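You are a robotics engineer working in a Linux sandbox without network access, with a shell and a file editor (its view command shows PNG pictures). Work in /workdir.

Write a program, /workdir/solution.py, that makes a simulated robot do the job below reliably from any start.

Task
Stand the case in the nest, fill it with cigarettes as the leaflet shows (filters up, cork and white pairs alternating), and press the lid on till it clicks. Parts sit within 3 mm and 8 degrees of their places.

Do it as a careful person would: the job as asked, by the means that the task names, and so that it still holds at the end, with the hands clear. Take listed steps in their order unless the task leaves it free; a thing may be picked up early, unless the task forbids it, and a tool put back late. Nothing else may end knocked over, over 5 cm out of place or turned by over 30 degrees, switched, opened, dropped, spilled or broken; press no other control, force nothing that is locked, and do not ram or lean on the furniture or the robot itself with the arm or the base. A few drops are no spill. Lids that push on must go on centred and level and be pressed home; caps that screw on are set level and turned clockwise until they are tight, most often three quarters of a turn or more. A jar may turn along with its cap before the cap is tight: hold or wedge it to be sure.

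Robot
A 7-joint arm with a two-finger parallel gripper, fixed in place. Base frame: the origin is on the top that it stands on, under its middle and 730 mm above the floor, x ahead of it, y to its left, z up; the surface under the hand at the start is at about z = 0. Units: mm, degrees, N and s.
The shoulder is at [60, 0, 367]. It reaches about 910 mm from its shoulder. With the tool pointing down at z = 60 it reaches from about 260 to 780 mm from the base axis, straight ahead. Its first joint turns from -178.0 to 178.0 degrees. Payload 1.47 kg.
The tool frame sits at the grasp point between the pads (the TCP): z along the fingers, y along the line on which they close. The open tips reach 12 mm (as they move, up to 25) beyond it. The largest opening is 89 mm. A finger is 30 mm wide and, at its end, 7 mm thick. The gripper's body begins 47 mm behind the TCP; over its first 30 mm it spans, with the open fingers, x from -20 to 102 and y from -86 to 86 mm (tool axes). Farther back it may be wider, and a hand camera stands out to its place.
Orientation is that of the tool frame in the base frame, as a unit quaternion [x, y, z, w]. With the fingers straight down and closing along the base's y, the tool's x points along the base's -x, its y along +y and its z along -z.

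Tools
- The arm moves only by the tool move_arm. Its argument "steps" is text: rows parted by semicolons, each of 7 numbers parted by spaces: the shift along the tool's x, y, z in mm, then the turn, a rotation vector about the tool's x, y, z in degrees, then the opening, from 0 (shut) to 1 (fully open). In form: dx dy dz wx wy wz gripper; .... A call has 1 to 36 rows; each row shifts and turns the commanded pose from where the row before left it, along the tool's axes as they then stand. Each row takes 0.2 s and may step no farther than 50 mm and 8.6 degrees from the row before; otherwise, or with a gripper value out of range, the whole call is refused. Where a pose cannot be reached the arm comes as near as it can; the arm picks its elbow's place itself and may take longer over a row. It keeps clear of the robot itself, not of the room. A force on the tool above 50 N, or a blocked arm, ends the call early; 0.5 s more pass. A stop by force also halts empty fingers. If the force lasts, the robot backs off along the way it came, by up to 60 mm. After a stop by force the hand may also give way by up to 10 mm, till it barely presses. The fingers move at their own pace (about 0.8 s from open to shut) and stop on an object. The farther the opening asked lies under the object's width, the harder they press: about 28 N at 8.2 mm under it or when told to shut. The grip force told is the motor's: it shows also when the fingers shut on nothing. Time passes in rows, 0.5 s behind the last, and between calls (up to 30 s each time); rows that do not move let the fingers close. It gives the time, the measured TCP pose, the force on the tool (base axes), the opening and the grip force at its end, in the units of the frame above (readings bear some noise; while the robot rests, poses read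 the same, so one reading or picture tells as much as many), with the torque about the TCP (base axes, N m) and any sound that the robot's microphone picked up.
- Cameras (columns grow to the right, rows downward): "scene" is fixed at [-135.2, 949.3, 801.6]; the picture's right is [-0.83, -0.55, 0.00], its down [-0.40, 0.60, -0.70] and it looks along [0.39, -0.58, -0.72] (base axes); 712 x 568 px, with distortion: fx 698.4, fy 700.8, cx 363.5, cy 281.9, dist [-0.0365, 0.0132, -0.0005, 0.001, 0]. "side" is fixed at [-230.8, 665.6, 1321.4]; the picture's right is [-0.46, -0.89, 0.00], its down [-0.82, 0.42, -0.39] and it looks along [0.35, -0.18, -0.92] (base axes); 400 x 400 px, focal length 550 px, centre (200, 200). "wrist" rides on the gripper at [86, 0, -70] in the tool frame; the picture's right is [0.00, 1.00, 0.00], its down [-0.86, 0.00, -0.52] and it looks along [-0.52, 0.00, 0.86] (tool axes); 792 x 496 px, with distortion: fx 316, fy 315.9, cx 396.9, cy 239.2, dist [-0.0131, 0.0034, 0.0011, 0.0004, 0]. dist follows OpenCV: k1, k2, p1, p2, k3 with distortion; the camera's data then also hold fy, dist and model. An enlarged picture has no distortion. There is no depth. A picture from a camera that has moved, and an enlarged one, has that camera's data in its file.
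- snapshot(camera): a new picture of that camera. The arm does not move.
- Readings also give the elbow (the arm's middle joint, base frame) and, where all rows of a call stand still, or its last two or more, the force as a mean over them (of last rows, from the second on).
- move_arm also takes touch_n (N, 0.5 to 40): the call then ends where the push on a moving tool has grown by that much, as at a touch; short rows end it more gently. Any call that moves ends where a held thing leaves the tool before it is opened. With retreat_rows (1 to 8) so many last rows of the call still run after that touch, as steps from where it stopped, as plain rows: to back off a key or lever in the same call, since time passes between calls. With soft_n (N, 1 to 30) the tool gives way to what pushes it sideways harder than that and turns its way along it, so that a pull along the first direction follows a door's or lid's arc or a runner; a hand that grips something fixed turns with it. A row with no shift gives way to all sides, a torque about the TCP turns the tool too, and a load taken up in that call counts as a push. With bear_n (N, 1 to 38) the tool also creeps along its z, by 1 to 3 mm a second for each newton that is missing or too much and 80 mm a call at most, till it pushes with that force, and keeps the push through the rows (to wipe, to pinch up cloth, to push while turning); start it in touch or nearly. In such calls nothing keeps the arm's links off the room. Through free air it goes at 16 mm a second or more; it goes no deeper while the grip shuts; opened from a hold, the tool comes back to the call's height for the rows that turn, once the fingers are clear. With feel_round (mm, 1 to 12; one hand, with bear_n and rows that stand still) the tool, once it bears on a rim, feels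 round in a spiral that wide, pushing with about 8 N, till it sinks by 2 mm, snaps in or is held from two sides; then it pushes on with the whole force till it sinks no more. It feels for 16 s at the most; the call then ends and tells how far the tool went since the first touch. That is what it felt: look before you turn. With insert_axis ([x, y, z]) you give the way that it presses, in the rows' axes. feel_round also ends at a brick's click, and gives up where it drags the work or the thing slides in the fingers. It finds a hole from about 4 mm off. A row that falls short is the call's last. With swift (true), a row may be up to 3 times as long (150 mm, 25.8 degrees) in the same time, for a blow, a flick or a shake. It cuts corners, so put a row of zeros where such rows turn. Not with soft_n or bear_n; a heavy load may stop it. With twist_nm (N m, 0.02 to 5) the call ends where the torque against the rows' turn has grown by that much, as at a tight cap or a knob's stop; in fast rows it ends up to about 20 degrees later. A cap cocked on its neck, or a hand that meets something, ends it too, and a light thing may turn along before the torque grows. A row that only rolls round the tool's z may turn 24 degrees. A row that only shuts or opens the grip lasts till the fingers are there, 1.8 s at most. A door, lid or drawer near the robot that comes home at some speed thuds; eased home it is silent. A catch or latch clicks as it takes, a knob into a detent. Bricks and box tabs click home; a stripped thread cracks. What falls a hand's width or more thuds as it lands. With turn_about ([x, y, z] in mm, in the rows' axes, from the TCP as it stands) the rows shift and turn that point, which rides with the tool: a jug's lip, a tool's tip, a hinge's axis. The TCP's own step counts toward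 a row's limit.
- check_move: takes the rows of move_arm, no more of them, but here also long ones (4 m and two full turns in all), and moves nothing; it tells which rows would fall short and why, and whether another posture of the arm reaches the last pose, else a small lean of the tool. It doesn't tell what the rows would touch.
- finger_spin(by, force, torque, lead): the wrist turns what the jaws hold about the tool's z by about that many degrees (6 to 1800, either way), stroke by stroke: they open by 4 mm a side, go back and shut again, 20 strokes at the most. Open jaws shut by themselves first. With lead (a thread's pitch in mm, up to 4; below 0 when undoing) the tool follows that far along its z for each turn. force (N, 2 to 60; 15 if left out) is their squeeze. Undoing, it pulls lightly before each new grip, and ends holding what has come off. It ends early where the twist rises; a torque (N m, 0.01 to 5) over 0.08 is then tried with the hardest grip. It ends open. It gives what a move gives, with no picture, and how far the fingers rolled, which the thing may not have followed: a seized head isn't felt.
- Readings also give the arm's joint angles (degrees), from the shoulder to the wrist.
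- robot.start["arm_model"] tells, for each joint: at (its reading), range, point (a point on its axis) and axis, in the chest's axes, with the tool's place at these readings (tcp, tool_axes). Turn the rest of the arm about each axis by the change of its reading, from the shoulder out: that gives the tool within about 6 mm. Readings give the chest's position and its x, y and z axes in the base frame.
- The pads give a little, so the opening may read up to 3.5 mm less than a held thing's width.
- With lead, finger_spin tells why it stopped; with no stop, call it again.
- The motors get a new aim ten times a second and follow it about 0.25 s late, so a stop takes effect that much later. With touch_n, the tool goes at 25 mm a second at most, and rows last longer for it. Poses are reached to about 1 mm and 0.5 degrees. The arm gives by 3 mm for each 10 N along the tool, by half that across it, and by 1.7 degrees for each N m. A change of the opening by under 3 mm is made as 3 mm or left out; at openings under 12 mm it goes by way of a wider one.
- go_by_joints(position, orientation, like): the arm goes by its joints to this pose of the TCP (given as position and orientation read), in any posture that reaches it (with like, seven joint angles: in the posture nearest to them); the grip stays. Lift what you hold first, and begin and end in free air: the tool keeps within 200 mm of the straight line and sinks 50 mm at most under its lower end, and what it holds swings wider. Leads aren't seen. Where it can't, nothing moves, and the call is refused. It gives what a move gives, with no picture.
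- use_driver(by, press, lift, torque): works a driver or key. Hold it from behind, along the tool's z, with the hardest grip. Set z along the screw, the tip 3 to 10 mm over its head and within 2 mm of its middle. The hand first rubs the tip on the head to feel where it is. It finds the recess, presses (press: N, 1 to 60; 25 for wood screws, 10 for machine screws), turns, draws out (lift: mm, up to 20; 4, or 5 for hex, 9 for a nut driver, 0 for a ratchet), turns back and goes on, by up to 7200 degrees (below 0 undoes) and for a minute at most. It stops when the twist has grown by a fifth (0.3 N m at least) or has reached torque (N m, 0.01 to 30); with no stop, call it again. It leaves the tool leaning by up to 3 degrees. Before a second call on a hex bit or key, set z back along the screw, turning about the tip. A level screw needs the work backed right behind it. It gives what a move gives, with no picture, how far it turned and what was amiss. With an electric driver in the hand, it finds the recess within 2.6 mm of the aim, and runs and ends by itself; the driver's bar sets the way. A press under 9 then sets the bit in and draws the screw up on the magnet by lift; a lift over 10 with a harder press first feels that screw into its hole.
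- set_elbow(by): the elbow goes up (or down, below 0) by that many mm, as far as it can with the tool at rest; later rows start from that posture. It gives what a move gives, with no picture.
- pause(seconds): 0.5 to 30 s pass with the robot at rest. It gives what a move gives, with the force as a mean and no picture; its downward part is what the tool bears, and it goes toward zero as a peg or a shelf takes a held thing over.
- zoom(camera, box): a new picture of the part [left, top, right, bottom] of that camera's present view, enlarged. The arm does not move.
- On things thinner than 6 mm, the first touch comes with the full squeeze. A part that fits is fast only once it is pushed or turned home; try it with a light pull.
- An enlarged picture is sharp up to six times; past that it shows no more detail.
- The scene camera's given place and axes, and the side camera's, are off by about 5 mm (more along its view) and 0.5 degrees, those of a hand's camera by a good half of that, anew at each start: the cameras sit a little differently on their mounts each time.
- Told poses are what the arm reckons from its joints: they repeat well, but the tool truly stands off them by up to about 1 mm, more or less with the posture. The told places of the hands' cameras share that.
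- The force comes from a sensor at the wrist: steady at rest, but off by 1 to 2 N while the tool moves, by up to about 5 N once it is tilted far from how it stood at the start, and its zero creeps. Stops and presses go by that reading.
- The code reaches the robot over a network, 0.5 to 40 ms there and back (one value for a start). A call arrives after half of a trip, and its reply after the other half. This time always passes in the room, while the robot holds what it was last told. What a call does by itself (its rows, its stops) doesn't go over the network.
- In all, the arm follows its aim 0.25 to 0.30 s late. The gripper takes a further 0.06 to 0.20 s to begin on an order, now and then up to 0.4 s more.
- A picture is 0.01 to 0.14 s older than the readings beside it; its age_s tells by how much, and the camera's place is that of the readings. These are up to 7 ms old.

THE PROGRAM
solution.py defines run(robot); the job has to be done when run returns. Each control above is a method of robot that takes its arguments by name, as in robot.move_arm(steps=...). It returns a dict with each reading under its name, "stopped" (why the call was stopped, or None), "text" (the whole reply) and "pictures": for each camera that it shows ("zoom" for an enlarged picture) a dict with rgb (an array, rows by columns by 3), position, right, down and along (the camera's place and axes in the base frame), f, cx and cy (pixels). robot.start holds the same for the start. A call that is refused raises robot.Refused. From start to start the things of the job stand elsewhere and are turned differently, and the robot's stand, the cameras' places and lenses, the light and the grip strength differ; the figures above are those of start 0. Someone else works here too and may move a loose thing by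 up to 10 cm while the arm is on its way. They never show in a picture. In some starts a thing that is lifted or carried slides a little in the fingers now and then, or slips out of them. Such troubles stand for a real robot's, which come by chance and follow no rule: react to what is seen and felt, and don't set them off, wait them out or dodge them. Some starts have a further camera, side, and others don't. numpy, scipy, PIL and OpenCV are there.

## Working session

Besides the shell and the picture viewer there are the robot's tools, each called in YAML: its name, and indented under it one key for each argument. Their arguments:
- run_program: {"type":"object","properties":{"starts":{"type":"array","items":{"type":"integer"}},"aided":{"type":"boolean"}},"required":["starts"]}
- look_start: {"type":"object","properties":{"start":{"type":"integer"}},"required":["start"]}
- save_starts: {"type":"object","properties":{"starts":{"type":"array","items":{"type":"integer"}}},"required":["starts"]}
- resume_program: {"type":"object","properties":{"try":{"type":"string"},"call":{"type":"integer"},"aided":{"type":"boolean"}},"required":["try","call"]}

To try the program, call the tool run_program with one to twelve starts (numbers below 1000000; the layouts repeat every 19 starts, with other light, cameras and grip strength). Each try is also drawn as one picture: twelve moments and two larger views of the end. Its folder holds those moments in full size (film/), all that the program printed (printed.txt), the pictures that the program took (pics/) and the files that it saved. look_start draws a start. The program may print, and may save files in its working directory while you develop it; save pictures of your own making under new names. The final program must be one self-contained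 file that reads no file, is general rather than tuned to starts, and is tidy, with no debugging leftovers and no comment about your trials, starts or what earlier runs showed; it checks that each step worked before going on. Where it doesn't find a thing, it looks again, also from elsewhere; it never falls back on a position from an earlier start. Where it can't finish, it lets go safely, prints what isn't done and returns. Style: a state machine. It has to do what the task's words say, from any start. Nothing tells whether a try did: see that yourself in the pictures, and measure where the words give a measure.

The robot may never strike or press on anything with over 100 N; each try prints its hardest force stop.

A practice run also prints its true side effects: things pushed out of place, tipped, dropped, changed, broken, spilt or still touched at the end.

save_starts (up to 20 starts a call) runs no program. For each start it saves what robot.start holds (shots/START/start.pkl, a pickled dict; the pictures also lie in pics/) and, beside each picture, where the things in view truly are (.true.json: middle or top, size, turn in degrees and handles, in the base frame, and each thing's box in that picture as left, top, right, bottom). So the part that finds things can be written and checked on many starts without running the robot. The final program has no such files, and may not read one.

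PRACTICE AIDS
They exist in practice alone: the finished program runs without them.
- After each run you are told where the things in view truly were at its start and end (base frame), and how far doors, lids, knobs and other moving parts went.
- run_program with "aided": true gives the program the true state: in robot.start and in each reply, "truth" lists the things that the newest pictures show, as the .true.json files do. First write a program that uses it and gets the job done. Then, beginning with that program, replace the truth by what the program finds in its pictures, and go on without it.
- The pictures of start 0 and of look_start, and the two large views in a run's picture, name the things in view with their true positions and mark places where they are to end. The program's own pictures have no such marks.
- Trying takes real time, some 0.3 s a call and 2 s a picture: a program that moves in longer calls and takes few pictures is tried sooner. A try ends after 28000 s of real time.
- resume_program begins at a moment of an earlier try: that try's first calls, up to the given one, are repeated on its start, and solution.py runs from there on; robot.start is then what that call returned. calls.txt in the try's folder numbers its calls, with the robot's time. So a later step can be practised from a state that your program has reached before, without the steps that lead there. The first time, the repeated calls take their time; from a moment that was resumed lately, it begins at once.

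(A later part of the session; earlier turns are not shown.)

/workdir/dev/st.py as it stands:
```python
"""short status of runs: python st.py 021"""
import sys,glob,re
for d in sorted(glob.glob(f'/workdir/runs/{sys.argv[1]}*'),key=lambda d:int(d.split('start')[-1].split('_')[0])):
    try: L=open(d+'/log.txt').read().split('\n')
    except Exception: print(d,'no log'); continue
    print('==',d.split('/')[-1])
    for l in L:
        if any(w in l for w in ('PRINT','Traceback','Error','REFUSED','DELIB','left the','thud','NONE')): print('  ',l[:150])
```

run_program:
  starts: [81,82,83,84,85,92,93,94]

```text
start 81: the program ran to its end; ended at 517 s after 327 calls; force stops 0; side effects: none; picture: runs/025_start81/film.png
truly, at the start (base frame, mm): packing nest middle [504.0, 165.0, 18.0], turned -13.0 degrees; cigarette case middle [365.0, -145.0, 18.0], turned 17.0 degrees; cork-tipped cigarette middle [672.0, 413.0, 61.0], turned 42.0 degrees; cork-tipped cigarette middle [631.0, 377.0, 61.0], turned 42.0 degrees; cork-tipped cigarette middle [590.0, 340.0, 61.0], turned 42.0 degrees; cork-tipped cigarette middle [725.0, 353.0, 61.0], turned 42.0 degrees; cork-tipped cigarette middle [684.0, 317.0, 61.0], turned 42.0 degrees; cork-tipped cigarette middle [643.0, 281.0, 61.0], turned 42.0 degrees; white-tipped cigarette middle [424.0, 41.0, 61.0], turned 38.0 degrees; white-tipped cigarette middle [384.0, 11.0, 61.0], turned 38.0 degrees; white-tipped cigarette middle [345.0, -20.0, 61.0], turned 38.0 degrees; white-tipped cigarette middle [305.0, -50.0, 61.0], turned 38.0 degrees; case lid middle [344.0, 54.0, 29.0], turned -107.0 degrees; white tip stand middle [340.0, 27.0, 23.0], turned -142.0 degrees; case leaflet middle [701.0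, -5.0, 133.0], turned -136.0 degrees; cork tip stand middle [658.0, 347.0, 23.0], turned -138.0 degrees
truly, at the end (base frame, mm): packing nest middle [504.0, 165.0, 18.0], turned -13.0 degrees; cigarette case middle [504.0, 165.0, 50.0], turned -13.0 degrees; cork-tipped cigarette middle [526.0, 154.0, 68.0], turned 16.0 degrees; cork-tipped cigarette middle [502.0, 159.0, 68.0], turned 32.0 degrees; cork-tipped cigarette middle [477.0, 164.0, 68.0], turned 32.0 degrees; cork-tipped cigarette middle [529.0, 166.0, 68.0], turned 32.0 degrees; cork-tipped cigarette middle [505.0, 171.0, 68.0], turned 32.0 degrees; cork-tipped cigarette middle [480.0, 177.0, 68.0], turned 32.0 degrees; white-tipped cigarette middle [517.0, 168.0, 68.0], turned 70.0 degrees; white-tipped cigarette middle [515.0, 156.0, 68.0], turned 51.0 degrees; white-tipped cigarette middle [493.0, 174.0, 68.0], turned 60.0 degrees; white-tipped cigarette middle [490.0, 162.0, 68.0], turned 60.0 degrees; case lid middle [504.0, 165.0, 98.0], turned -13.0 degrees; case leaflet middle [701.0, -5.0, 133.0], turned -136.0 degrees; white tip stand middle [340.0, 27.0, 23.0], turned -142.0 degrees; cork tip stand middle [657.0, 347.0, 23.0], turned -138.0 degrees
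Done: the case is filled and shut.
calls 328 cpu 82 mem 255

start 82: the program ran to its end; ended at 557 s after 375 calls; force stops 0; side effects: none; picture: runs/025_start82/film.png
truly, at the start (base frame, mm): packing nest middle [555.0, 98.0, 18.0], turned -125.0 degrees; cigarette case middle [506.0, -9.0, 23.0], turned 121.0 degrees; cork-tipped cigarette middle [683.0, 354.0, 61.0], turned 40.0 degrees; cork-tipped cigarette middle [641.0, 318.0, 61.0], turned 40.0 degrees; cork-tipped cigarette middle [599.0, 283.0, 61.0], turned 40.0 degrees; cork-tipped cigarette middle [734.0, 293.0, 61.0], turned 40.0 degrees; cork-tipped cigarette middle [692.0, 257.0, 61.0], turned 40.0 degrees; cork-tipped cigarette middle [650.0, 222.0, 61.0], turned 40.0 degrees; white-tipped cigarette middle [420.0, -43.0, 61.0], turned 37.0 degrees; white-tipped cigarette middle [380.0, -73.0, 61.0], turned 37.0 degrees; white-tipped cigarette middle [340.0, -103.0, 61.0], turned 37.0 degrees; white-tipped cigarette middle [300.0, -133.0, 61.0], turned 37.0 degrees; case lid middle [369.0, -162.0, 24.0], turned 76.0 degrees; white tip stand middle [336.0, -56.0, 23.0], turned -143.0 degrees; case leaflet middle [709.0, -51.0, 133.0], turned -133.0 degrees; filter flannel middle [228.0, -302.0, 20.0], its own corners [[216.0, -297.0, 1.0], [112.0, -309.0, 10.0], [132.0, -331.0, 41.0], [358.0, -346.0, 1.0]], 26% lying open
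truly, at the end (base frame, mm): packing nest middle [555.0, 98.0, 18.0], turned -125.0 degrees; cigarette case middle [556.0, 99.0, 50.0], turned 54.0 degrees; cork-tipped cigarette middle [565.0, 123.0, 68.0], turned 25.0 degrees; cork-tipped cigarette middle [550.0, 102.0, 68.0], turned 24.0 degrees; cork-tipped cigarette middle [576.0, 116.0, 68.0], turned 28.0 degrees; cork-tipped cigarette middle [560.0, 95.0, 68.0], turned 24.0 degrees; white-tipped cigarette middle [568.0, 106.0, 68.0], turned 50.0 degrees; white-tipped cigarette middle [558.0, 112.0, 68.0], turned 67.0 degrees; white-tipped cigarette middle [553.0, 85.0, 68.0], turned 70.0 degrees; white-tipped cigarette middle [542.0, 92.0, 68.0], turned 87.0 degrees; case lid middle [556.0, 99.0, 98.0], turned 54.0 degrees; case leaflet middle [709.0, -51.0, 133.0], turned -133.0 degrees; cork tip stand middle [667.0, 288.0, 23.0], turned -140.0 degrees; white tip stand middle [336.0, -56.0, 23.0], turned -143.0 degrees
deliver: the case does not go in
Done: the case is filled and shut.
calls 376 cpu 92 mem 270

start 83: the program ran to its end; ended at 555 s after 361 calls; force stops 0; side effects: none; picture: runs/025_start83/film.png
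truly, at the start (base frame, mm): packing nest middle [269.0, 354.0, 18.0], turned -39.0 degrees; cigarette case middle [217.0, 72.0, 47.0], turned -155.0 degrees; cork-tipped cigarette middle [231.0, 621.0, 61.0], turned 86.0 degrees; cork-tipped cigarette middle [228.0, 566.0, 61.0], turned 86.0 degrees; cork-tipped cigarette middle [224.0, 511.0, 61.0], turned 86.0 degrees; cork-tipped cigarette middle [311.0, 615.0, 61.0], turned 86.0 degrees; cork-tipped cigarette middle [307.0, 560.0, 61.0], turned 86.0 degrees; cork-tipped cigarette middle [304.0, 505.0, 61.0], turned 86.0 degrees; white-tipped cigarette middle [328.0, 166.0, 61.0], turned 82.0 degrees; white-tipped cigarette middle [320.0, 117.0, 61.0], turned 82.0 degrees; white-tipped cigarette middle [313.0, 67.0, 61.0], turned 82.0 degrees; white-tipped cigarette middle [306.0, 18.0, 61.0], turned 82.0 degrees; case lid middle [376.0, 36.0, 24.0], turned -47.0 degrees; cork tip stand middle [267.0, 563.0, 23.0], turned -94.0 degrees
truly, at the end (base frame, mm): packing nest middle [269.0, 354.0, 18.0], turned -39.0 degrees; cigarette case middle [269.0, 353.0, 50.0], turned -40.0 degrees; cork-tipped cigarette middle [246.0, 364.0, 68.0], turned 80.0 degrees; cork-tipped cigarette middle [266.0, 349.0, 68.0], turned 84.0 degrees; cork-tipped cigarette middle [285.0, 332.0, 68.0], turned 65.0 degrees; cork-tipped cigarette middle [254.0, 374.0, 68.0], turned 84.0 degrees; cork-tipped cigarette middle [274.0, 358.0, 68.0], turned 83.0 degrees; cork-tipped cigarette middle [293.0, 342.0, 68.0], turned 66.0 degrees; white-tipped cigarette middle [263.0, 366.0, 68.0], turned 111.0 degrees; white-tipped cigarette middle [256.0, 358.0, 68.0], turned 125.0 degrees; white-tipped cigarette middle [283.0, 350.0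, 68.0], turned 113.0 degrees; white-tipped cigarette middle [275.0, 340.0, 68.0], turned 125.0 degrees; case lid middle [269.0, 353.0, 98.0], turned -40.0 degrees; cork tip stand middle [268.0, 563.0, 23.0], turned -94.0 degrees; case leaflet middle [549.0, 255.0, 133.0], turned -92.0 degrees; white tip stand middle [277.0, 97.0, 23.0], turned -98.0 degrees
deliver: the white cigarette cannot be lined up
Done: the case is filled and shut.
calls 362 cpu 97 mem 268

start 84: the program ran to its end; ended at 572 s after 353 calls; force stops 0; side effects: none; picture: runs/025_start84/film.png
truly, at the start (base frame, mm): packing nest middle [483.0, 139.0, 18.0], turned -62.0 degrees; cigarette case middle [485.0, -108.0, 18.0], turned 72.0 degrees; cork-tipped cigarette middle [673.0, 349.0, 61.0], turned 44.0 degrees; cork-tipped cigarette middle [633.0, 310.0, 61.0], turned 44.0 degrees; cork-tipped cigarette middle [593.0, 272.0, 61.0], turned 44.0 degrees; cork-tipped cigarette middle [728.0, 291.0, 61.0], turned 44.0 degrees; cork-tipped cigarette middle [689.0, 253.0, 61.0], turned 44.0 degrees; cork-tipped cigarette middle [649.0, 215.0, 61.0], turned 44.0 degrees; white-tipped cigarette middle [406.0, -37.0, 61.0], turned 48.0 degrees; white-tipped cigarette middle [372.0, -74.0, 61.0], turned 48.0 degrees; white-tipped cigarette middle [339.0, -111.0, 61.0], turned 48.0 degrees; white-tipped cigarette middle [305.0, -148.0, 61.0], turned 48.0 degrees; case lid middle [392.0, 30.0, 27.0], turned -102.0 degrees
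truly, at the end (base frame, mm): packing nest middle [483.0, 139.0, 18.0], turned -62.0 degrees; cigarette case middle [483.0, 139.0, 50.0], turned 118.0 degrees; cork-tipped cigarette middle [466.0, 158.0, 68.0], turned 42.0 degrees; cork-tipped cigarette middle [477.0, 135.0, 68.0], turned 28.0 degrees; cork-tipped cigarette middle [489.0, 113.0, 68.0], turned 29.0 degrees; cork-tipped cigarette middle [477.0, 164.0, 68.0], turned 43.0 degrees; cork-tipped cigarette middle [489.0, 141.0, 68.0], turned 28.0 degrees; cork-tipped cigarette middle [501.0, 119.0, 68.0], turned 43.0 degrees; white-tipped cigarette middle [483.0, 152.0, 68.0], turned 76.0 degrees; white-tipped cigarette middle [472.0, 147.0, 68.0], turned 75.0 degrees; white-tipped cigarette middle [495.0, 130.0, 68.0], turned 86.0 degrees; white-tipped cigarette middle [483.0, 125.0, 68.0], turned 88.0 degrees; case lid middle [483.0, 139.0, 98.0], turned -62.0 degrees; case leaflet middle [734.0, -43.0, 133.0], turned -135.0 degrees; white tip stand middle [326.0, -66.0, 23.0], turned -132.0 degrees; cork tip stand middle [660.0, 282.0, 23.0], turned -136.0 degrees
Done: the case is filled and shut.
calls 354 cpu 91 mem 290

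start 85: the program ran to its end; ended at 464 s after 306 calls; force stops 0; side effects: none; picture: runs/025_start85/film.png
truly, at the start (base frame, mm): packing nest middle [517.0, 99.0, 18.0], turned 31.0 degrees; cigarette case middle [241.0, -16.0, 43.0], turned 106.0 degrees; cork-tipped cigarette middle [675.0, 357.0, 61.0], turned 45.0 degrees; cork-tipped cigarette middle [636.0, 318.0, 61.0], turned 45.0 degrees; cork-tipped cigarette middle [598.0, 279.0, 61.0], turned 45.0 degrees; cork-tipped cigarette middle [732.0, 301.0, 61.0], turned 45.0 degrees; cork-tipped cigarette middle [693.0, 262.0, 61.0], turned 45.0 degrees; cork-tipped cigarette middle [654.0, 223.0, 61.0], turned 45.0 degrees; white-tipped cigarette middle [422.0, -28.0, 61.0], turned 47.0 degrees; white-tipped cigarette middle [388.0, -65.0, 61.0], turned 47.0 degrees; white-tipped cigarette middle [354.0, -101.0, 61.0], turned 47.0 degrees; white-tipped cigarette middle [321.0, -138.0, 61.0], turned 47.0 degrees; case lid middle [365.0, 46.0, 29.0], turned 50.0 degrees; case leaflet middle [710.0, -40.0, 133.0], turned -138.0 degrees; white tip stand middle [342.0, -56.0, 23.0], turned -133.0 degrees; cork tip stand middle [665.0, 290.0, 23.0], turned -135.0 degrees
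truly, at the end (base frame, mm): packing nest middle [517.0, 99.0, 18.0], turned 31.0 degrees; cigarette case middle [518.0, 99.0, 50.0], turned 31.0 degrees; cork-tipped cigarette middle [536.0, 117.0, 68.0], turned 31.0 degrees; cork-tipped cigarette middle [514.0, 104.0, 68.0], turned 31.0 degrees; cork-tipped cigarette middle [493.0, 90.0, 68.0], turned 30.0 degrees; cork-tipped cigarette middle [543.0, 106.0, 68.0], turned 31.0 degrees; cork-tipped cigarette middle [521.0, 93.0, 68.0], turned 31.0 degrees; cork-tipped cigarette middle [499.0, 80.0, 68.0], turned 46.0 degrees; white-tipped cigarette middle [532.0, 99.0, 68.0], turned 46.0 degrees; white-tipped cigarette middle [525.0, 110.0, 68.0], turned 66.0 degrees; white-tipped cigarette middle [510.0, 86.0, 68.0], turned 58.0 degrees; white-tipped cigarette middle [503.0, 97.0, 68.0], turned 76.0 degrees; case lid middle [518.0, 99.0, 99.0], turned 31.0 degrees; case leaflet middle [710.0, -40.0, 133.0], turned -138.0 degrees; white tip stand middle [342.0, -56.0, 23.0], turned -133.0 degrees; cork tip stand middle [665.0, 290.0, 23.0], turned -135.0 degrees
Done: the case is filled and shut.
calls 307 cpu 79 mem 269

start 92: the program ran to its end; ended at 499 s after 303 calls; force stops 0; side effects: none; picture: runs/025_start92/film.png
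truly, at the start (base frame, mm): packing nest middle [516.0, 153.0, 18.0], turned -6.0 degrees; cigarette case middle [335.0, -203.0, 42.0], turned 109.0 degrees; cork-tipped cigarette middle [675.0, 357.0, 61.0], turned 45.0 degrees; cork-tipped cigarette middle [636.0, 318.0, 61.0], turned 45.0 degrees; cork-tipped cigarette middle [597.0, 279.0, 61.0], turned 45.0 degrees; cork-tipped cigarette middle [732.0, 301.0, 61.0], turned 45.0 degrees; cork-tipped cigarette middle [693.0, 262.0, 61.0], turned 45.0 degrees; cork-tipped cigarette middle [654.0, 223.0, 61.0], turned 45.0 degrees; white-tipped cigarette middle [410.0, -21.0, 61.0], turned 45.0 degrees; white-tipped cigarette middle [375.0, -56.0, 61.0], turned 45.0 degrees; white-tipped cigarette middle [339.0, -92.0, 61.0], turned 45.0 degrees; white-tipped cigarette middle [304.0, -127.0, 61.0], turned 45.0 degrees; case lid middle [478.0, -60.0, 24.0], turned -13.0 degrees; white tip stand middle [329.0, -46.0, 23.0], turned -135.0 degrees; case leaflet middle [744.0, -32.0, 133.0], turned -133.0 degrees; cork tip stand middle [665.0, 290.0, 23.0], turned -135.0 degrees
truly, at the end (base frame, mm): packing nest middle [516.0, 153.0, 18.0], turned -6.0 degrees; cigarette case middle [517.0, 152.0, 50.0], turned 174.0 degrees; cork-tipped cigarette middle [541.0, 143.0, 68.0], turned 24.0 degrees; cork-tipped cigarette middle [516.0, 145.0, 68.0], turned 42.0 degrees; cork-tipped cigarette middle [492.0, 148.0, 68.0], turned 38.0 degrees; cork-tipped cigarette middle [542.0, 155.0, 68.0], turned 42.0 degrees; cork-tipped cigarette middle [518.0, 158.0, 68.0], turned 35.0 degrees; cork-tipped cigarette middle [492.0, 161.0, 68.0], turned 37.0 degrees; white-tipped cigarette middle [530.0, 157.0, 68.0],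 turned 69.0 degrees; white-tipped cigarette middle [529.0, 145.0, 68.0], turned 84.0 degrees; white-tipped cigarette middle [506.0, 159.0, 68.0], turned 87.0 degrees; white-tipped cigarette middle [503.0, 147.0, 68.0], turned 96.0 degrees; case lid middle [517.0, 152.0, 98.0], turned 174.0 degrees; case leaflet middle [744.0, -32.0, 133.0], turned -133.0 degrees; cork tip stand middle [665.0, 290.0, 23.0], turned -135.0 degrees; white tip stand middle [329.0, -46.0, 23.0], turned -135.0 degrees
Done: the case is filled and shut.
calls 304 cpu 77 mem 250

start 93: the program ran to its end; ended at 481 s after 326 calls; force stops 0; side effects: none; picture: runs/025_start93/film.png
truly, at the start (base frame, mm): packing nest middle [254.0, 407.0, 18.0], turned 85.0 degrees; cigarette case middle [363.0, 738.0, 41.0], turned 8.0 degrees; cork-tipped cigarette middle [325.0, 120.0, 61.0], turned -90.0 degrees; cork-tipped cigarette middle [325.0, 175.0, 61.0], turned -90.0 degrees; cork-tipped cigarette middle [325.0, 230.0, 61.0], turned -90.0 degrees; cork-tipped cigarette middle [245.0, 120.0, 61.0], turned -90.0 degrees; cork-tipped cigarette middle [245.0, 175.0, 61.0], turned -90.0 degrees; cork-tipped cigarette middle [245.0, 230.0, 61.0], turned -90.0 degrees; white-tipped cigarette middle [187.0, 599.0, 61.0], turned -96.0 degrees; white-tipped cigarette middle [192.0, 649.0, 61.0], turned -96.0 degrees; white-tipped cigarette middle [197.0, 698.0, 61.0], turned -96.0 degrees; white-tipped cigarette middle [203.0, 748.0, 61.0], turned -96.0 degrees; case lid middle [343.0, 657.0, 24.0], turned -31.0 degrees; case leaflet middle [15.0, 473.0, 133.0], turned 88.0 degrees; white tip stand middle [235.0, 669.0, 23.0], turned 84.0 degrees
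truly, at the end (base frame, mm): packing nest middle [254.0, 407.0, 18.0], turned 85.0 degrees; cigarette case middle [254.0, 408.0, 50.0], turned -95.0 degrees; cork-tipped cigarette middle [248.0, 409.0, 68.0], turned -48.0 degrees; cork-tipped cigarette middle [246.0, 384.0, 68.0], turned -50.0 degrees; cork-tipped cigarette middle [259.0, 382.0, 68.0], turned -80.0 degrees; cork-tipped cigarette middle [250.0, 434.0, 68.0], turned -50.0 degrees; cork-tipped cigarette middle [263.0, 433.0, 68.0], turned -65.0 degrees; cork-tipped cigarette middle [260.0, 407.0, 68.0], turned -64.0 degrees; white-tipped cigarette middle [249.0, 421.0, 68.0], turned -111.0 degrees; white-tipped cigarette middle [262.0, 420.0, 68.0], turned -125.0 degrees; white-tipped cigarette middle [248.0, 395.0, 68.0], turned -110.0 degrees; white-tipped cigarette middle [260.0, 395.0, 68.0], turned -109.0 degrees; case lid middle [254.0, 408.0, 98.0], turned -95.0 degrees; case leaflet middle [15.0, 473.0, 133.0], turned 88.0 degrees; cork tip stand middle [285.0, 174.0, 23.0], turned 90.0 degrees; white tip stand middle [235.0, 670.0, 23.0], turned 84.0 degrees
deliver: the white cigarette cannot be made out in the fingers
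Done: the case is filled and shut.
calls 327 cpu 83 mem 267

start 94: the program ran to its end; ended at 558 s after 366 calls; force stops 0; side effects: none; picture: runs/025_start94/film.png
truly, at the start (base frame, mm): packing nest middle [336.0, 385.0, 18.0], turned 115.0 degrees; cigarette case middle [169.0, 716.0, 42.0], turned 161.0 degrees; cork-tipped cigarette middle [325.0, 120.0, 61.0], turned -90.0 degrees; cork-tipped cigarette middle [325.0, 175.0, 61.0], turned -90.0 degrees; cork-tipped cigarette middle [325.0, 230.0, 61.0], turned -90.0 degrees; cork-tipped cigarette middle [245.0, 120.0, 61.0], turned -90.0 degrees; cork-tipped cigarette middle [245.0, 175.0, 61.0], turned -90.0 degrees; cork-tipped cigarette middle [245.0, 230.0, 61.0], turned -90.0 degrees; white-tipped cigarette middle [244.0, 602.0, 61.0], turned -91.0 degrees; white-tipped cigarette middle [245.0, 652.0, 61.0], turned -91.0 degrees; white-tipped cigarette middle [245.0, 702.0, 61.0], turned -91.0 degrees; white-tipped cigarette middle [245.0, 752.0, 61.0], turned -91.0 degrees; case lid middle [385.0, 699.0, 25.0], turned -136.0 degrees; case leaflet middle [21.0, 521.0, 133.0], turned 90.0 degrees; cork tip stand middle [285.0, 175.0, 23.0], turned 90.0 degrees
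truly, at the end (base frame, mm): packing nest middle [336.0, 385.0, 18.0], turned 115.0 degrees; cigarette case middle [336.0, 385.0, 50.0], turned 116.0 degrees; cork-tipped cigarette middle [331.0, 382.0, 68.0], turned -66.0 degrees; cork-tipped cigarette middle [341.0, 359.0, 68.0], turned -66.0 degrees; cork-tipped cigarette middle [353.0, 365.0, 68.0], turned -79.0 degrees; cork-tipped cigarette middle [320.0, 405.0, 68.0], turned -64.0 degrees; cork-tipped cigarette middle [331.0, 411.0, 68.0], turned -79.0 degrees; cork-tipped cigarette middle [343.0, 388.0, 68.0], turned -79.0 degrees; white-tipped cigarette middle [325.0, 394.0, 68.0], turned -107.0 degrees; white-tipped cigarette middle [336.0, 399.0, 68.0], turned -107.0 degrees; white-tipped cigarette middle [335.0, 371.0, 68.0], turned -111.0 degrees; white-tipped cigarette middle [348.0, 377.0, 68.0], turned -106.0 degrees; case lid middle [336.0, 385.0, 98.0], turned -64.0 degrees; cork tip stand middle [285.0, 175.0, 23.0], turned 90.0 degrees; case leaflet middle [21.0, 521.0, 133.0], turned 90.0 degrees; white tip stand middle [285.0, 677.0, 23.0], turned 89.0 degrees
deliver: the white cigarette cannot be made out in the fingers
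deliver: the white cigarette cannot be made out in the fingers
fetch: the lid is not where it was seen
Done: the case is filled and shut.
calls 367 cpu 94 mem 254
```

```bash
cd /workdir/dev; ls; wc -l p*.py; python st.py 025 | head -60
```

```text
bench49.pkl
build.sh
chk.py
devlib.py
e1.py
e10.py
e2.py
e3.py
e4.py
e5.py
e6.py
e7.py
e8.py
e9.py
ed.py
ld.py
lib.py
mont.py
mv.py
old
p1_geometry.py
p2_arm.py
p3_shapes.py
p4_vision.py
p5_bench.py
p6_planner.py
p7_eyes.py
p8_job.py
par.sh
rect.py
resnap.py
rp.py
slides.py
sn.py
st.py
t_cal.py
t_cal2.py
t_close.py
t_dims.py
t_e4e.py
t_end.py
t_held.py
t_held2.py
t_held3.py
t_id.py
t_lying.py
t_plan.py
t_sq.py
t_stick.py
t_sug.py
t_sug2.py
t_sug3.py
t_survey.py
t_util.py
v.py
v16
v2.py
v3.py
why.py
why2.py
why3.py
why4.py
why5.py
why6.py
why7.py
x_feel.py
xlib.py
z_dev.py
   179 p1_geometry.py
   198 p2_arm.py
   257 p3_shapes.py
   557 p4_vision.py
   237 p5_bench.py
   258 p6_planner.py
   236 p7_eyes.py
   355 p8_job.py
  2277 total
== 025_start81
   [267] choose lid 2 NONE 0.6s
   [267] choose lid 36 NONE 0.4s
   [327] PRINT Done: the case is filled and shut.
== 025_start82
   [97] PRINT deliver: the case does not go in
   [317] choose lid 2 NONE 1.0s
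   [317] choose lid 36 NONE 2.2s
   [375] PRINT Done: the case is filled and shut.
== 025_start83
   [49] choose case 2 NONE 2.4s
   [49] choose case 36 NONE 2.3s
   [49] choose case 36 NONE 1.3s
   [273] PRINT deliver: the white cigarette cannot be lined up
   [361] PRINT Done: the case is filled and shut.
== 025_start84
   [49] choose case 2 NONE 0.4s
   [49] choose case 36 NONE 0.2s
   [297] choose lid 2 NONE 1.3s
   [297] choose lid 36 NONE 5.5s
   [353] PRINT Done: the case is filled and shut.
== 025_start85
   [306] PRINT Done: the case is filled and shut.
== 025_start92
   [303] PRINT Done: the case is filled and shut.
== 025_start93
   [201] PRINT deliver: the white cigarette cannot be made out in the fingers
   [326] PRINT Done: the case is filled and shut.
== 025_start94
   [203] PRINT deliver: the white cigarette cannot be made out in the fingers
   [212] PRINT deliver: the white cigarette cannot be made out in the fingers
   [298] choose lid 2 NONE 0.2s
   [298] choose lid 36 NONE 0.0s
   [300] PRINT fetch: the lid is not where it was seen
   [314] choose lid 2 NONE 0.0s
   [314] choose lid 36 NONE 0.0s
   [366] PRINT Done: the case is filled and shut.
```

```bash
cd /workdir/dev; cat p1_geometry.py p2_arm.py
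```

```text
"""Stand a cigarette case in its nest, fill it as the leaflet shows and press the lid on.

Lengths are in mm, angles in degrees and forces in N. A pose is a 4 x 4 matrix in the base frame.
"""
import contextlib
import copy
import functools
import itertools

import cv2
import numpy as np
from scipy.spatial.transform import Rotation


class Setback(Exception):
    """A step did not work; the job looks again and tries anew."""


class Dropped(Setback):
    """The thing in the fingers is gone."""


# ---------------------------------------------------------------- geometry

UP = np.array([0.0, 0.0, 1.0])


def turn(vector):
    return cv2.Rodrigues(np.radians(np.asarray(vector, float)))[0]


def turn_vector(matrix):
    return Rotation.from_matrix(matrix).as_rotvec(degrees=True)


def turn_onto(a, b):
    """The shortest turn that takes direction a to direction b."""
    axis = np.cross(a, b)
    sine = np.linalg.norm(axis)
    return turn(axis / max(sine, 1e-9) * np.degrees(np.arctan2(sine, a @ b)))


def pose(axes=np.eye(3), place=(0, 0, 0)):
    result = np.eye(4)
    result[:3, :3], result[:3, 3] = axes, place
    return result


def flat_pose(x, y, z, yaw):
    return pose(turn([0, 0, yaw]), (x, y, z))


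def levelled(frame, height):
    """The pose stood upright, about the point that lies at that height on its z axis."""
    return flat_pose(*carry(frame, UP * height) - UP * height, bearing(frame[:3, 0]))


def shifted(frame, by):
    return pose(frame[:3, :3], frame[:3, 3] + by)


def inverse(frame):
    return pose(frame[:3, :3].T, -frame[:3, :3].T @ frame[:3, 3])


def carry(frame, points):
    return np.asarray(points, float) @ frame[:3, :3].T + frame[:3, 3]


def nudged(frame, step):
    """The pose moved by step: a shift and a turn, both along its own axes."""
    return frame @ pose(turn(step[3:]), step[:3])


def raised(frame, by):
    return shifted(frame, UP * by)


def backed(tool, by):
    return shifted(tool, -tool[:3, 2] * by)


def gap(a, b):
    """The distance and the angle between two poses."""
    return np.linalg.norm(a[:3, 3] - b[:3, 3]), np.linalg.norm(turn_vector(a[:3, :3].T @ b[:3, :3]))


def wrap(angle):
    return (angle + 180) % 360 - 180


def bearing(vector):
    return np.degrees(np.arctan2(vector[1], vector[0]))


def level(angle):
    return np.array([np.cos(np.radians(angle)), np.sin(np.radians(angle)), 0.0])


def tilt(frame):
    return np.degrees(np.arccos(np.clip(frame[2, 2], -1, 1)))


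def hand_axes(heading, pitch=0.0):
    """Tool axes with the camera on the side of heading; a positive pitch raises the camera."""
    return turn([0, 0, heading]) @ np.diag([1.0, -1, -1]) @ turn([0, pitch, 0])


def between(start, goal, share):
    twist = turn_vector(start[:3, :3].T @ goal[:3, :3])
    return pose(start[:3, :3] @ turn(twist * share), start[:3, 3] + (goal[:3, 3] - start[:3, 3]) * share)


def line(start, goal, step=40.0, step_angle=7.5):
    """Poses along the straight way from start (left out) to goal."""
    distance, angle = gap(start, goal)
    count = int(max(1, np.ceil(distance / step), np.ceil(angle / step_angle)))
    return [between(start, goal, share) for share in np.arange(1, count + 1) / count]


class Box:
    """A block between two corners, given in a frame of its own."""

    def __init__(self, low, high, frame=np.eye(4)):
        low, high = np.array(low, float), np.array(high, float)
        self.low, self.high = np.minimum(low, high), np.maximum(low, high)
        self.frame, self.back = frame, inverse(frame)
        self.half, self.middle = (self.high - self.low) / 2, (self.high + self.low) / 2

    def at(self, frame):
        return Box(self.low, self.high, frame @ self.frame)

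    def grown(self, by):
        return Box(self.low - by, self.high + by, self.frame)

    def bounds(self):
        """The lowest and the highest corner of the upright block that just holds it."""
        middle, half = carry(self.frame, self.middle), np.abs(self.frame[:3, :3]) @ self.half
        return middle - half, middle + half

    def corners(self):
        return carry(self.frame, list(itertools.product(*zip(self.low, self.high))))

    def distance(self, points):
        """How far the points are from the block; below zero inside it."""
        out = np.abs(carry(self.back, points) - self.middle) - self.half
        return np.linalg.norm(np.maximum(out, 0), axis=-1) + np.minimum(out.max(-1), 0)

    def hides(self, eye, points, slack=0.0):
        """Whether the block, shrunk by slack, lies between the eye and each point."""
        origin = carry(self.back, eye)
        rays = carry(self.back, points) - origin
        rays[np.abs(rays) < 1e-9] = 1e-9
        a, b = (self.low + slack - origin) / rays, (self.high - slack - origin) / rays
        enter, leave = np.minimum(a, b).max(-1), np.maximum(a, b).min(-1)
        return (enter < leave) & (enter < 1) & (leave > 0)

    def faces(self, spacing):
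        """For each face: points spread over it, its normal and the area that a point stands for."""
        counts = np.maximum(1, np.round(2 * self.half / spacing)).astype(int)
        for axis, side in itertools.product(range(3), (-1, 1)):
            ticks = [self.low[k] + 2 * self.half[k] * (np.arange(counts[k]) + 0.5) / counts[k] for k in range(3)]
            ticks[axis] = [self.middle[axis] + side * self.half[axis]]
            points = carry(self.frame, list(itertools.product(*ticks)))
            yield points, self.frame[:3, axis] * side, 4 * np.delete(self.half, axis).prod() / len(points)

    def skin(self, spacing):
        """Points all over the block's surface, its edges included."""
        counts = np.ceil(2 * self.half / spacing).astype(int) + 1
        grid = np.stack(np.meshgrid(*map(np.linspace, self.low, self.high, counts)), -1).reshape(-1, 3)
        return carry(self.frame, grid[((grid == self.low) | (grid == self.high)).any(1)])


def block(x, y, z_low, z_high, at=(0, 0)):
    """An upright block of x by y about the point at."""
    return Box((at[0] - x / 2, at[1] - y / 2, z_low), (at[0] + x / 2, at[1] + y / 2, z_high))


# ---------------------------------------------------------------- the robot

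FULL_OPENING = 88.9
CAMERA_MOUNT = pose(np.array([[0, 1, 0], [-0.8566, 0, -0.516], [-0.516, 0, 0.8566]]).T, (86.3, 0, -70.2))
ROBOT_STAND = [Box((-135, -152, 0), (158, 215, 101)), block(90, 90, 100, 400, at=(60, 0)),
               block(50, 50, 100, 1200, at=(-96, 160))]
HAND_BODY = [Box((-21, -52, -78), (21, 52, -47)), Box((-30, -52, -110), (30, 52, -78)),
             Box((-39, -56, -175), (39, 56, -110)), Box((-56, -18, -135), (-30, 18, -80)),
             Box((70, -20, -97), (104, 20, -56)), Box((30, -10, -130), (75, 10, -80))]
EASY_LOW = np.array([-170, -110, -170, 33, -115, -70, -168])
EASY_HIGH = np.array([170, 112, 170, 178, 115, 150, 168])


def finger_reach(opening):
    """How far the finger tips stand beyond the TCP; the fingers swing on links."""
    return np.sqrt(55.0 ** 2 - (opening / 2 - 9) ** 2) - 29.9


def finger_boxes(opening):
    pad, tip = opening / 2, finger_reach(opening)
    parts = [(15, 0, 7, 18, 0), (15, 0, 14, 40, 18), (16, 0, 27, 52, 38), (12, -12, 42, 85, 52)]
    return [Box((-x, side * (pad + inner), tip - back), (x, side * (pad + outer), tip - front))
            for x, inner, outer, back, front in parts for side in (-1, 1)]


def hand_boxes(opening):
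    return finger_boxes(opening) + HAND_BODY


def skin_balls(boxes, spacing, radius):
    """Rows of x, y, z and a radius: balls that cover the blocks' surfaces."""
    points = np.vstack([box.skin(spacing) for box in boxes])
    return np.c_[points, np.full(len(points), radius)]


def carry_balls(frame, balls):
    return np.c_[carry(frame, balls[:, :3]), balls[:, 3]]


@functools.cache
def hand_balls(opening):
    return np.vstack([skin_balls(finger_boxes(opening), 7, 0), skin_balls(HAND_BODY, 12, 5)])


class Kinematics:
    """The arm as robot.start describes it, for trying out motions before they are made."""

    def __init__(self, start):
        model = start["arm_model"]
        chest = np.array(start["chest position"])
        self.rest = np.array(model["at"])
        self.points, self.axes = np.array(model["point"]) + chest, np.array(model["axis"])
        self.tool = pose(Rotation.from_matrix(np.array(model["tool_axes"]).T).as_matrix(), model["tcp"] + chest)
        self.shoulder = self.points[0]

    def forward(self, joints):
        """The tool's pose, and a point on each joint's axis with that axis."""
        axes, place = np.eye(3), np.zeros(3)
        points, directions = np.zeros((7, 3)), np.zeros((7, 3))
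        for k, angle in enumerate(joints - self.rest):
            points[k], directions[k] = axes @ self.points[k] + place, axes @ self.axes[k]
            axes = axes @ turn(self.axes[k] * angle)
            place = points[k] - axes @ self.points[k]
        return pose(axes, place) @ self.tool, points, directions

    def solve(self, goal, joints, rounds=8):
        """Joint angles for the pose that are near the given ones; None where the arm is not at ease."""
        for _ in range(rounds):
            tool, points, axes = self.forward(joints)
            error = np.r_[(goal[:3, 3] - tool[:3, 3]) / 300, cv2.Rodrigues(goal[:3, :3] @ tool[:3, :3].T)[0][:, 0]]
            if np.linalg.norm(error) < 0.003:
                return joints if ((joints > EASY_LOW) & (joints < EASY_HIGH)).all() else None
            jacobian = np.vstack([np.cross(axes, tool[:3, 3] - points).T / 300, axes.T])
            step = jacobian.T @ np.linalg.solve(jacobian @ jacobian.T + 1e-4 * np.eye(6), error)
            joints = joints + np.degrees(step) * min(1, 0.35 / np.abs(step).max())
        return None

    def plain_posture(self, goal):
        """Joint angles for the pose with the elbow up, or None."""
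        azimuth = bearing(goal[:3, 3] - self.shoulder)
        roll = wrap(azimuth - bearing(np.cross(UP, goal[:3, 1])))
        return self.solve(goal, np.array([azimuth, 15, 0, 115, 0, 50, roll]), rounds=25)

    def links(self, joints):
        """Balls that cover the elbow, the forearm and the wrist."""
        tool, points, axes = self.forward(joints)
        forearm = points[4] - np.linspace(0, 340, 9)[:, None] * axes[4]
        wrist = carry(tool, [(0, 0, -190), (0, 0, -225), (0, 0, -260)])
        return np.c_[np.vstack([points[3], forearm, wrist]), np.r_[68, 64, 64, np.full(7, 56), 44, 50, 50]]

    def swing(self, start, goal):
        """Poses that go round the shoulder from start to goal and keep the last joint off its stop."""
        def polar(frame):
            out = frame[:3, 3] - self.shoulder
            axes = turn([0, 0, -bearing(out)]) @ frame[:3, :3]
            lean = turn_onto(-UP, axes[:, 2])
            return np.r_[bearing(out), np.hypot(*out[:2]), frame[2, 3], bearing(lean.T @ axes[:, 0]), turn_vector(lean)]

        def part_way(s):
            azimuth, radius, height, heading, *lean = a + (b - a) * s
            place = np.r_[self.shoulder[:2], height] + level(azimuth) * radius
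            return pose(turn([0, 0, azimuth]) @ turn(lean) @ hand_axes(heading), place)

        a, b = polar(start), polar(goal)
        steps = np.array([gap(part_way(s), part_way(s + 0.125)) for s in np.arange(8) / 8]).max(0) * 8
        count = int(max(1, np.ceil(steps[0] / 40), np.ceil(steps[1] / 7.5)))
        return [part_way(s) for s in np.arange(1, count + 1) / count]


class Arm:
    """Moves the tool along lists of poses and keeps the newest readings."""

    def __init__(self, robot):
        self.robot = robot
        self.kinematics = Kinematics(robot.start)
        self.clicks = 0
        self.holding = False
        self.read(robot.start)
        self.aim, self.opening = self.tool, min(self.width, FULL_OPENING)

    @property
    def frame(self):
        return self.tool

    def read(self, reply):
        self.tool = pose(Rotation.from_quat(reply["orientation"]).as_matrix(), reply["position"])
        self.joints = np.array(reply["joint angles"])
        self.force = np.array(reply["contact_force"])
        self.width = reply["width"]
        self.stopped = reply["stopped"]
        self.clicks += any(sound in str(reply.get("heard")) for sound in ("snap", "click"))

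    def rows(self, poses):
        rows = []
        for before, after in zip([self.aim] + poses, poses):
            step = inverse(before) @ after
            numbers = [*step[:3, 3], *turn_vector(step[:3, :3]), min(1, self.opening / FULL_OPENING)]
            rows.append(" ".join(f"{number:.4f}" for number in numbers))
        return "; ".join(rows)

    def follow(self, poses, **options):
        """Go through the poses; False where the robot stopped early.

        The rows count from the commanded pose, which is not told. aim estimates it: a reading in free air
        scatters round it, and after a stop it lies where the tool got."""
        while poses:
            poses = line(self.aim, poses[0], 48, 8.4) + poses[1:]
            part, poses = poses[:36], poses[36:]
            self.read(self.robot.move_arm(steps=self.rows(part), **options))
            distance, angle = gap(self.tool, part[-1])
            stopped = self.stopped or distance > 15 or angle > 4
            free = np.linalg.norm(self.force) < 5
            if stopped or (free and (distance > 2.5 or angle > 1)):
                self.aim = self.tool
            else:
                self.aim = between(part[-1], self.tool, 0.3 * free)
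            if self.holding:
                self.check_hold(stopped)
            if stopped:
                return False
        return True

    def check_hold(self, wait):
        """Raise Dropped if the fingers have closed on nothing; wait gives them the time to do so."""
        if wait:
            self.rest()
        if self.width < self.opening + 1.3:
            self.holding = False
            raise Dropped("the thing slipped out of the fingers")

    def move(self, goal, step=25.0, **options):
        """Take the tool straight to the goal; False where it was stopped."""
        return self.follow(line(self.aim, goal, step), **options)

    def slide(self, by, step=25.0, **options):
        return self.move(shifted(self.aim, by), step, **options)

    def open_to(self, opening):
        self.holding, self.opening = False, opening
        self.follow([self.aim])

    def grip(self, width, squeeze):
        """Shut the fingers on a thing of that width; False where they found something else."""
        self.open_to(width - squeeze)
        self.holding = self.opening + squeeze / 2 < self.width < width + squeeze * 0.6
        return self.holding

    def rest(self, seconds=0.5):
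        self.read(self.robot.pause(seconds=seconds))

    def untwist(self, goal, like):
        """Go by the joints to a pose in free air, and end in the posture like."""
        with contextlib.suppress(self.robot.Refused):
            self.read(self.robot.go_by_joints(position=goal[:3, 3].tolist(), like=like.tolist(),
                                              orientation=Rotation.from_matrix(goal[:3, :3]).as_quat().tolist()))
            self.aim = self.tool
```

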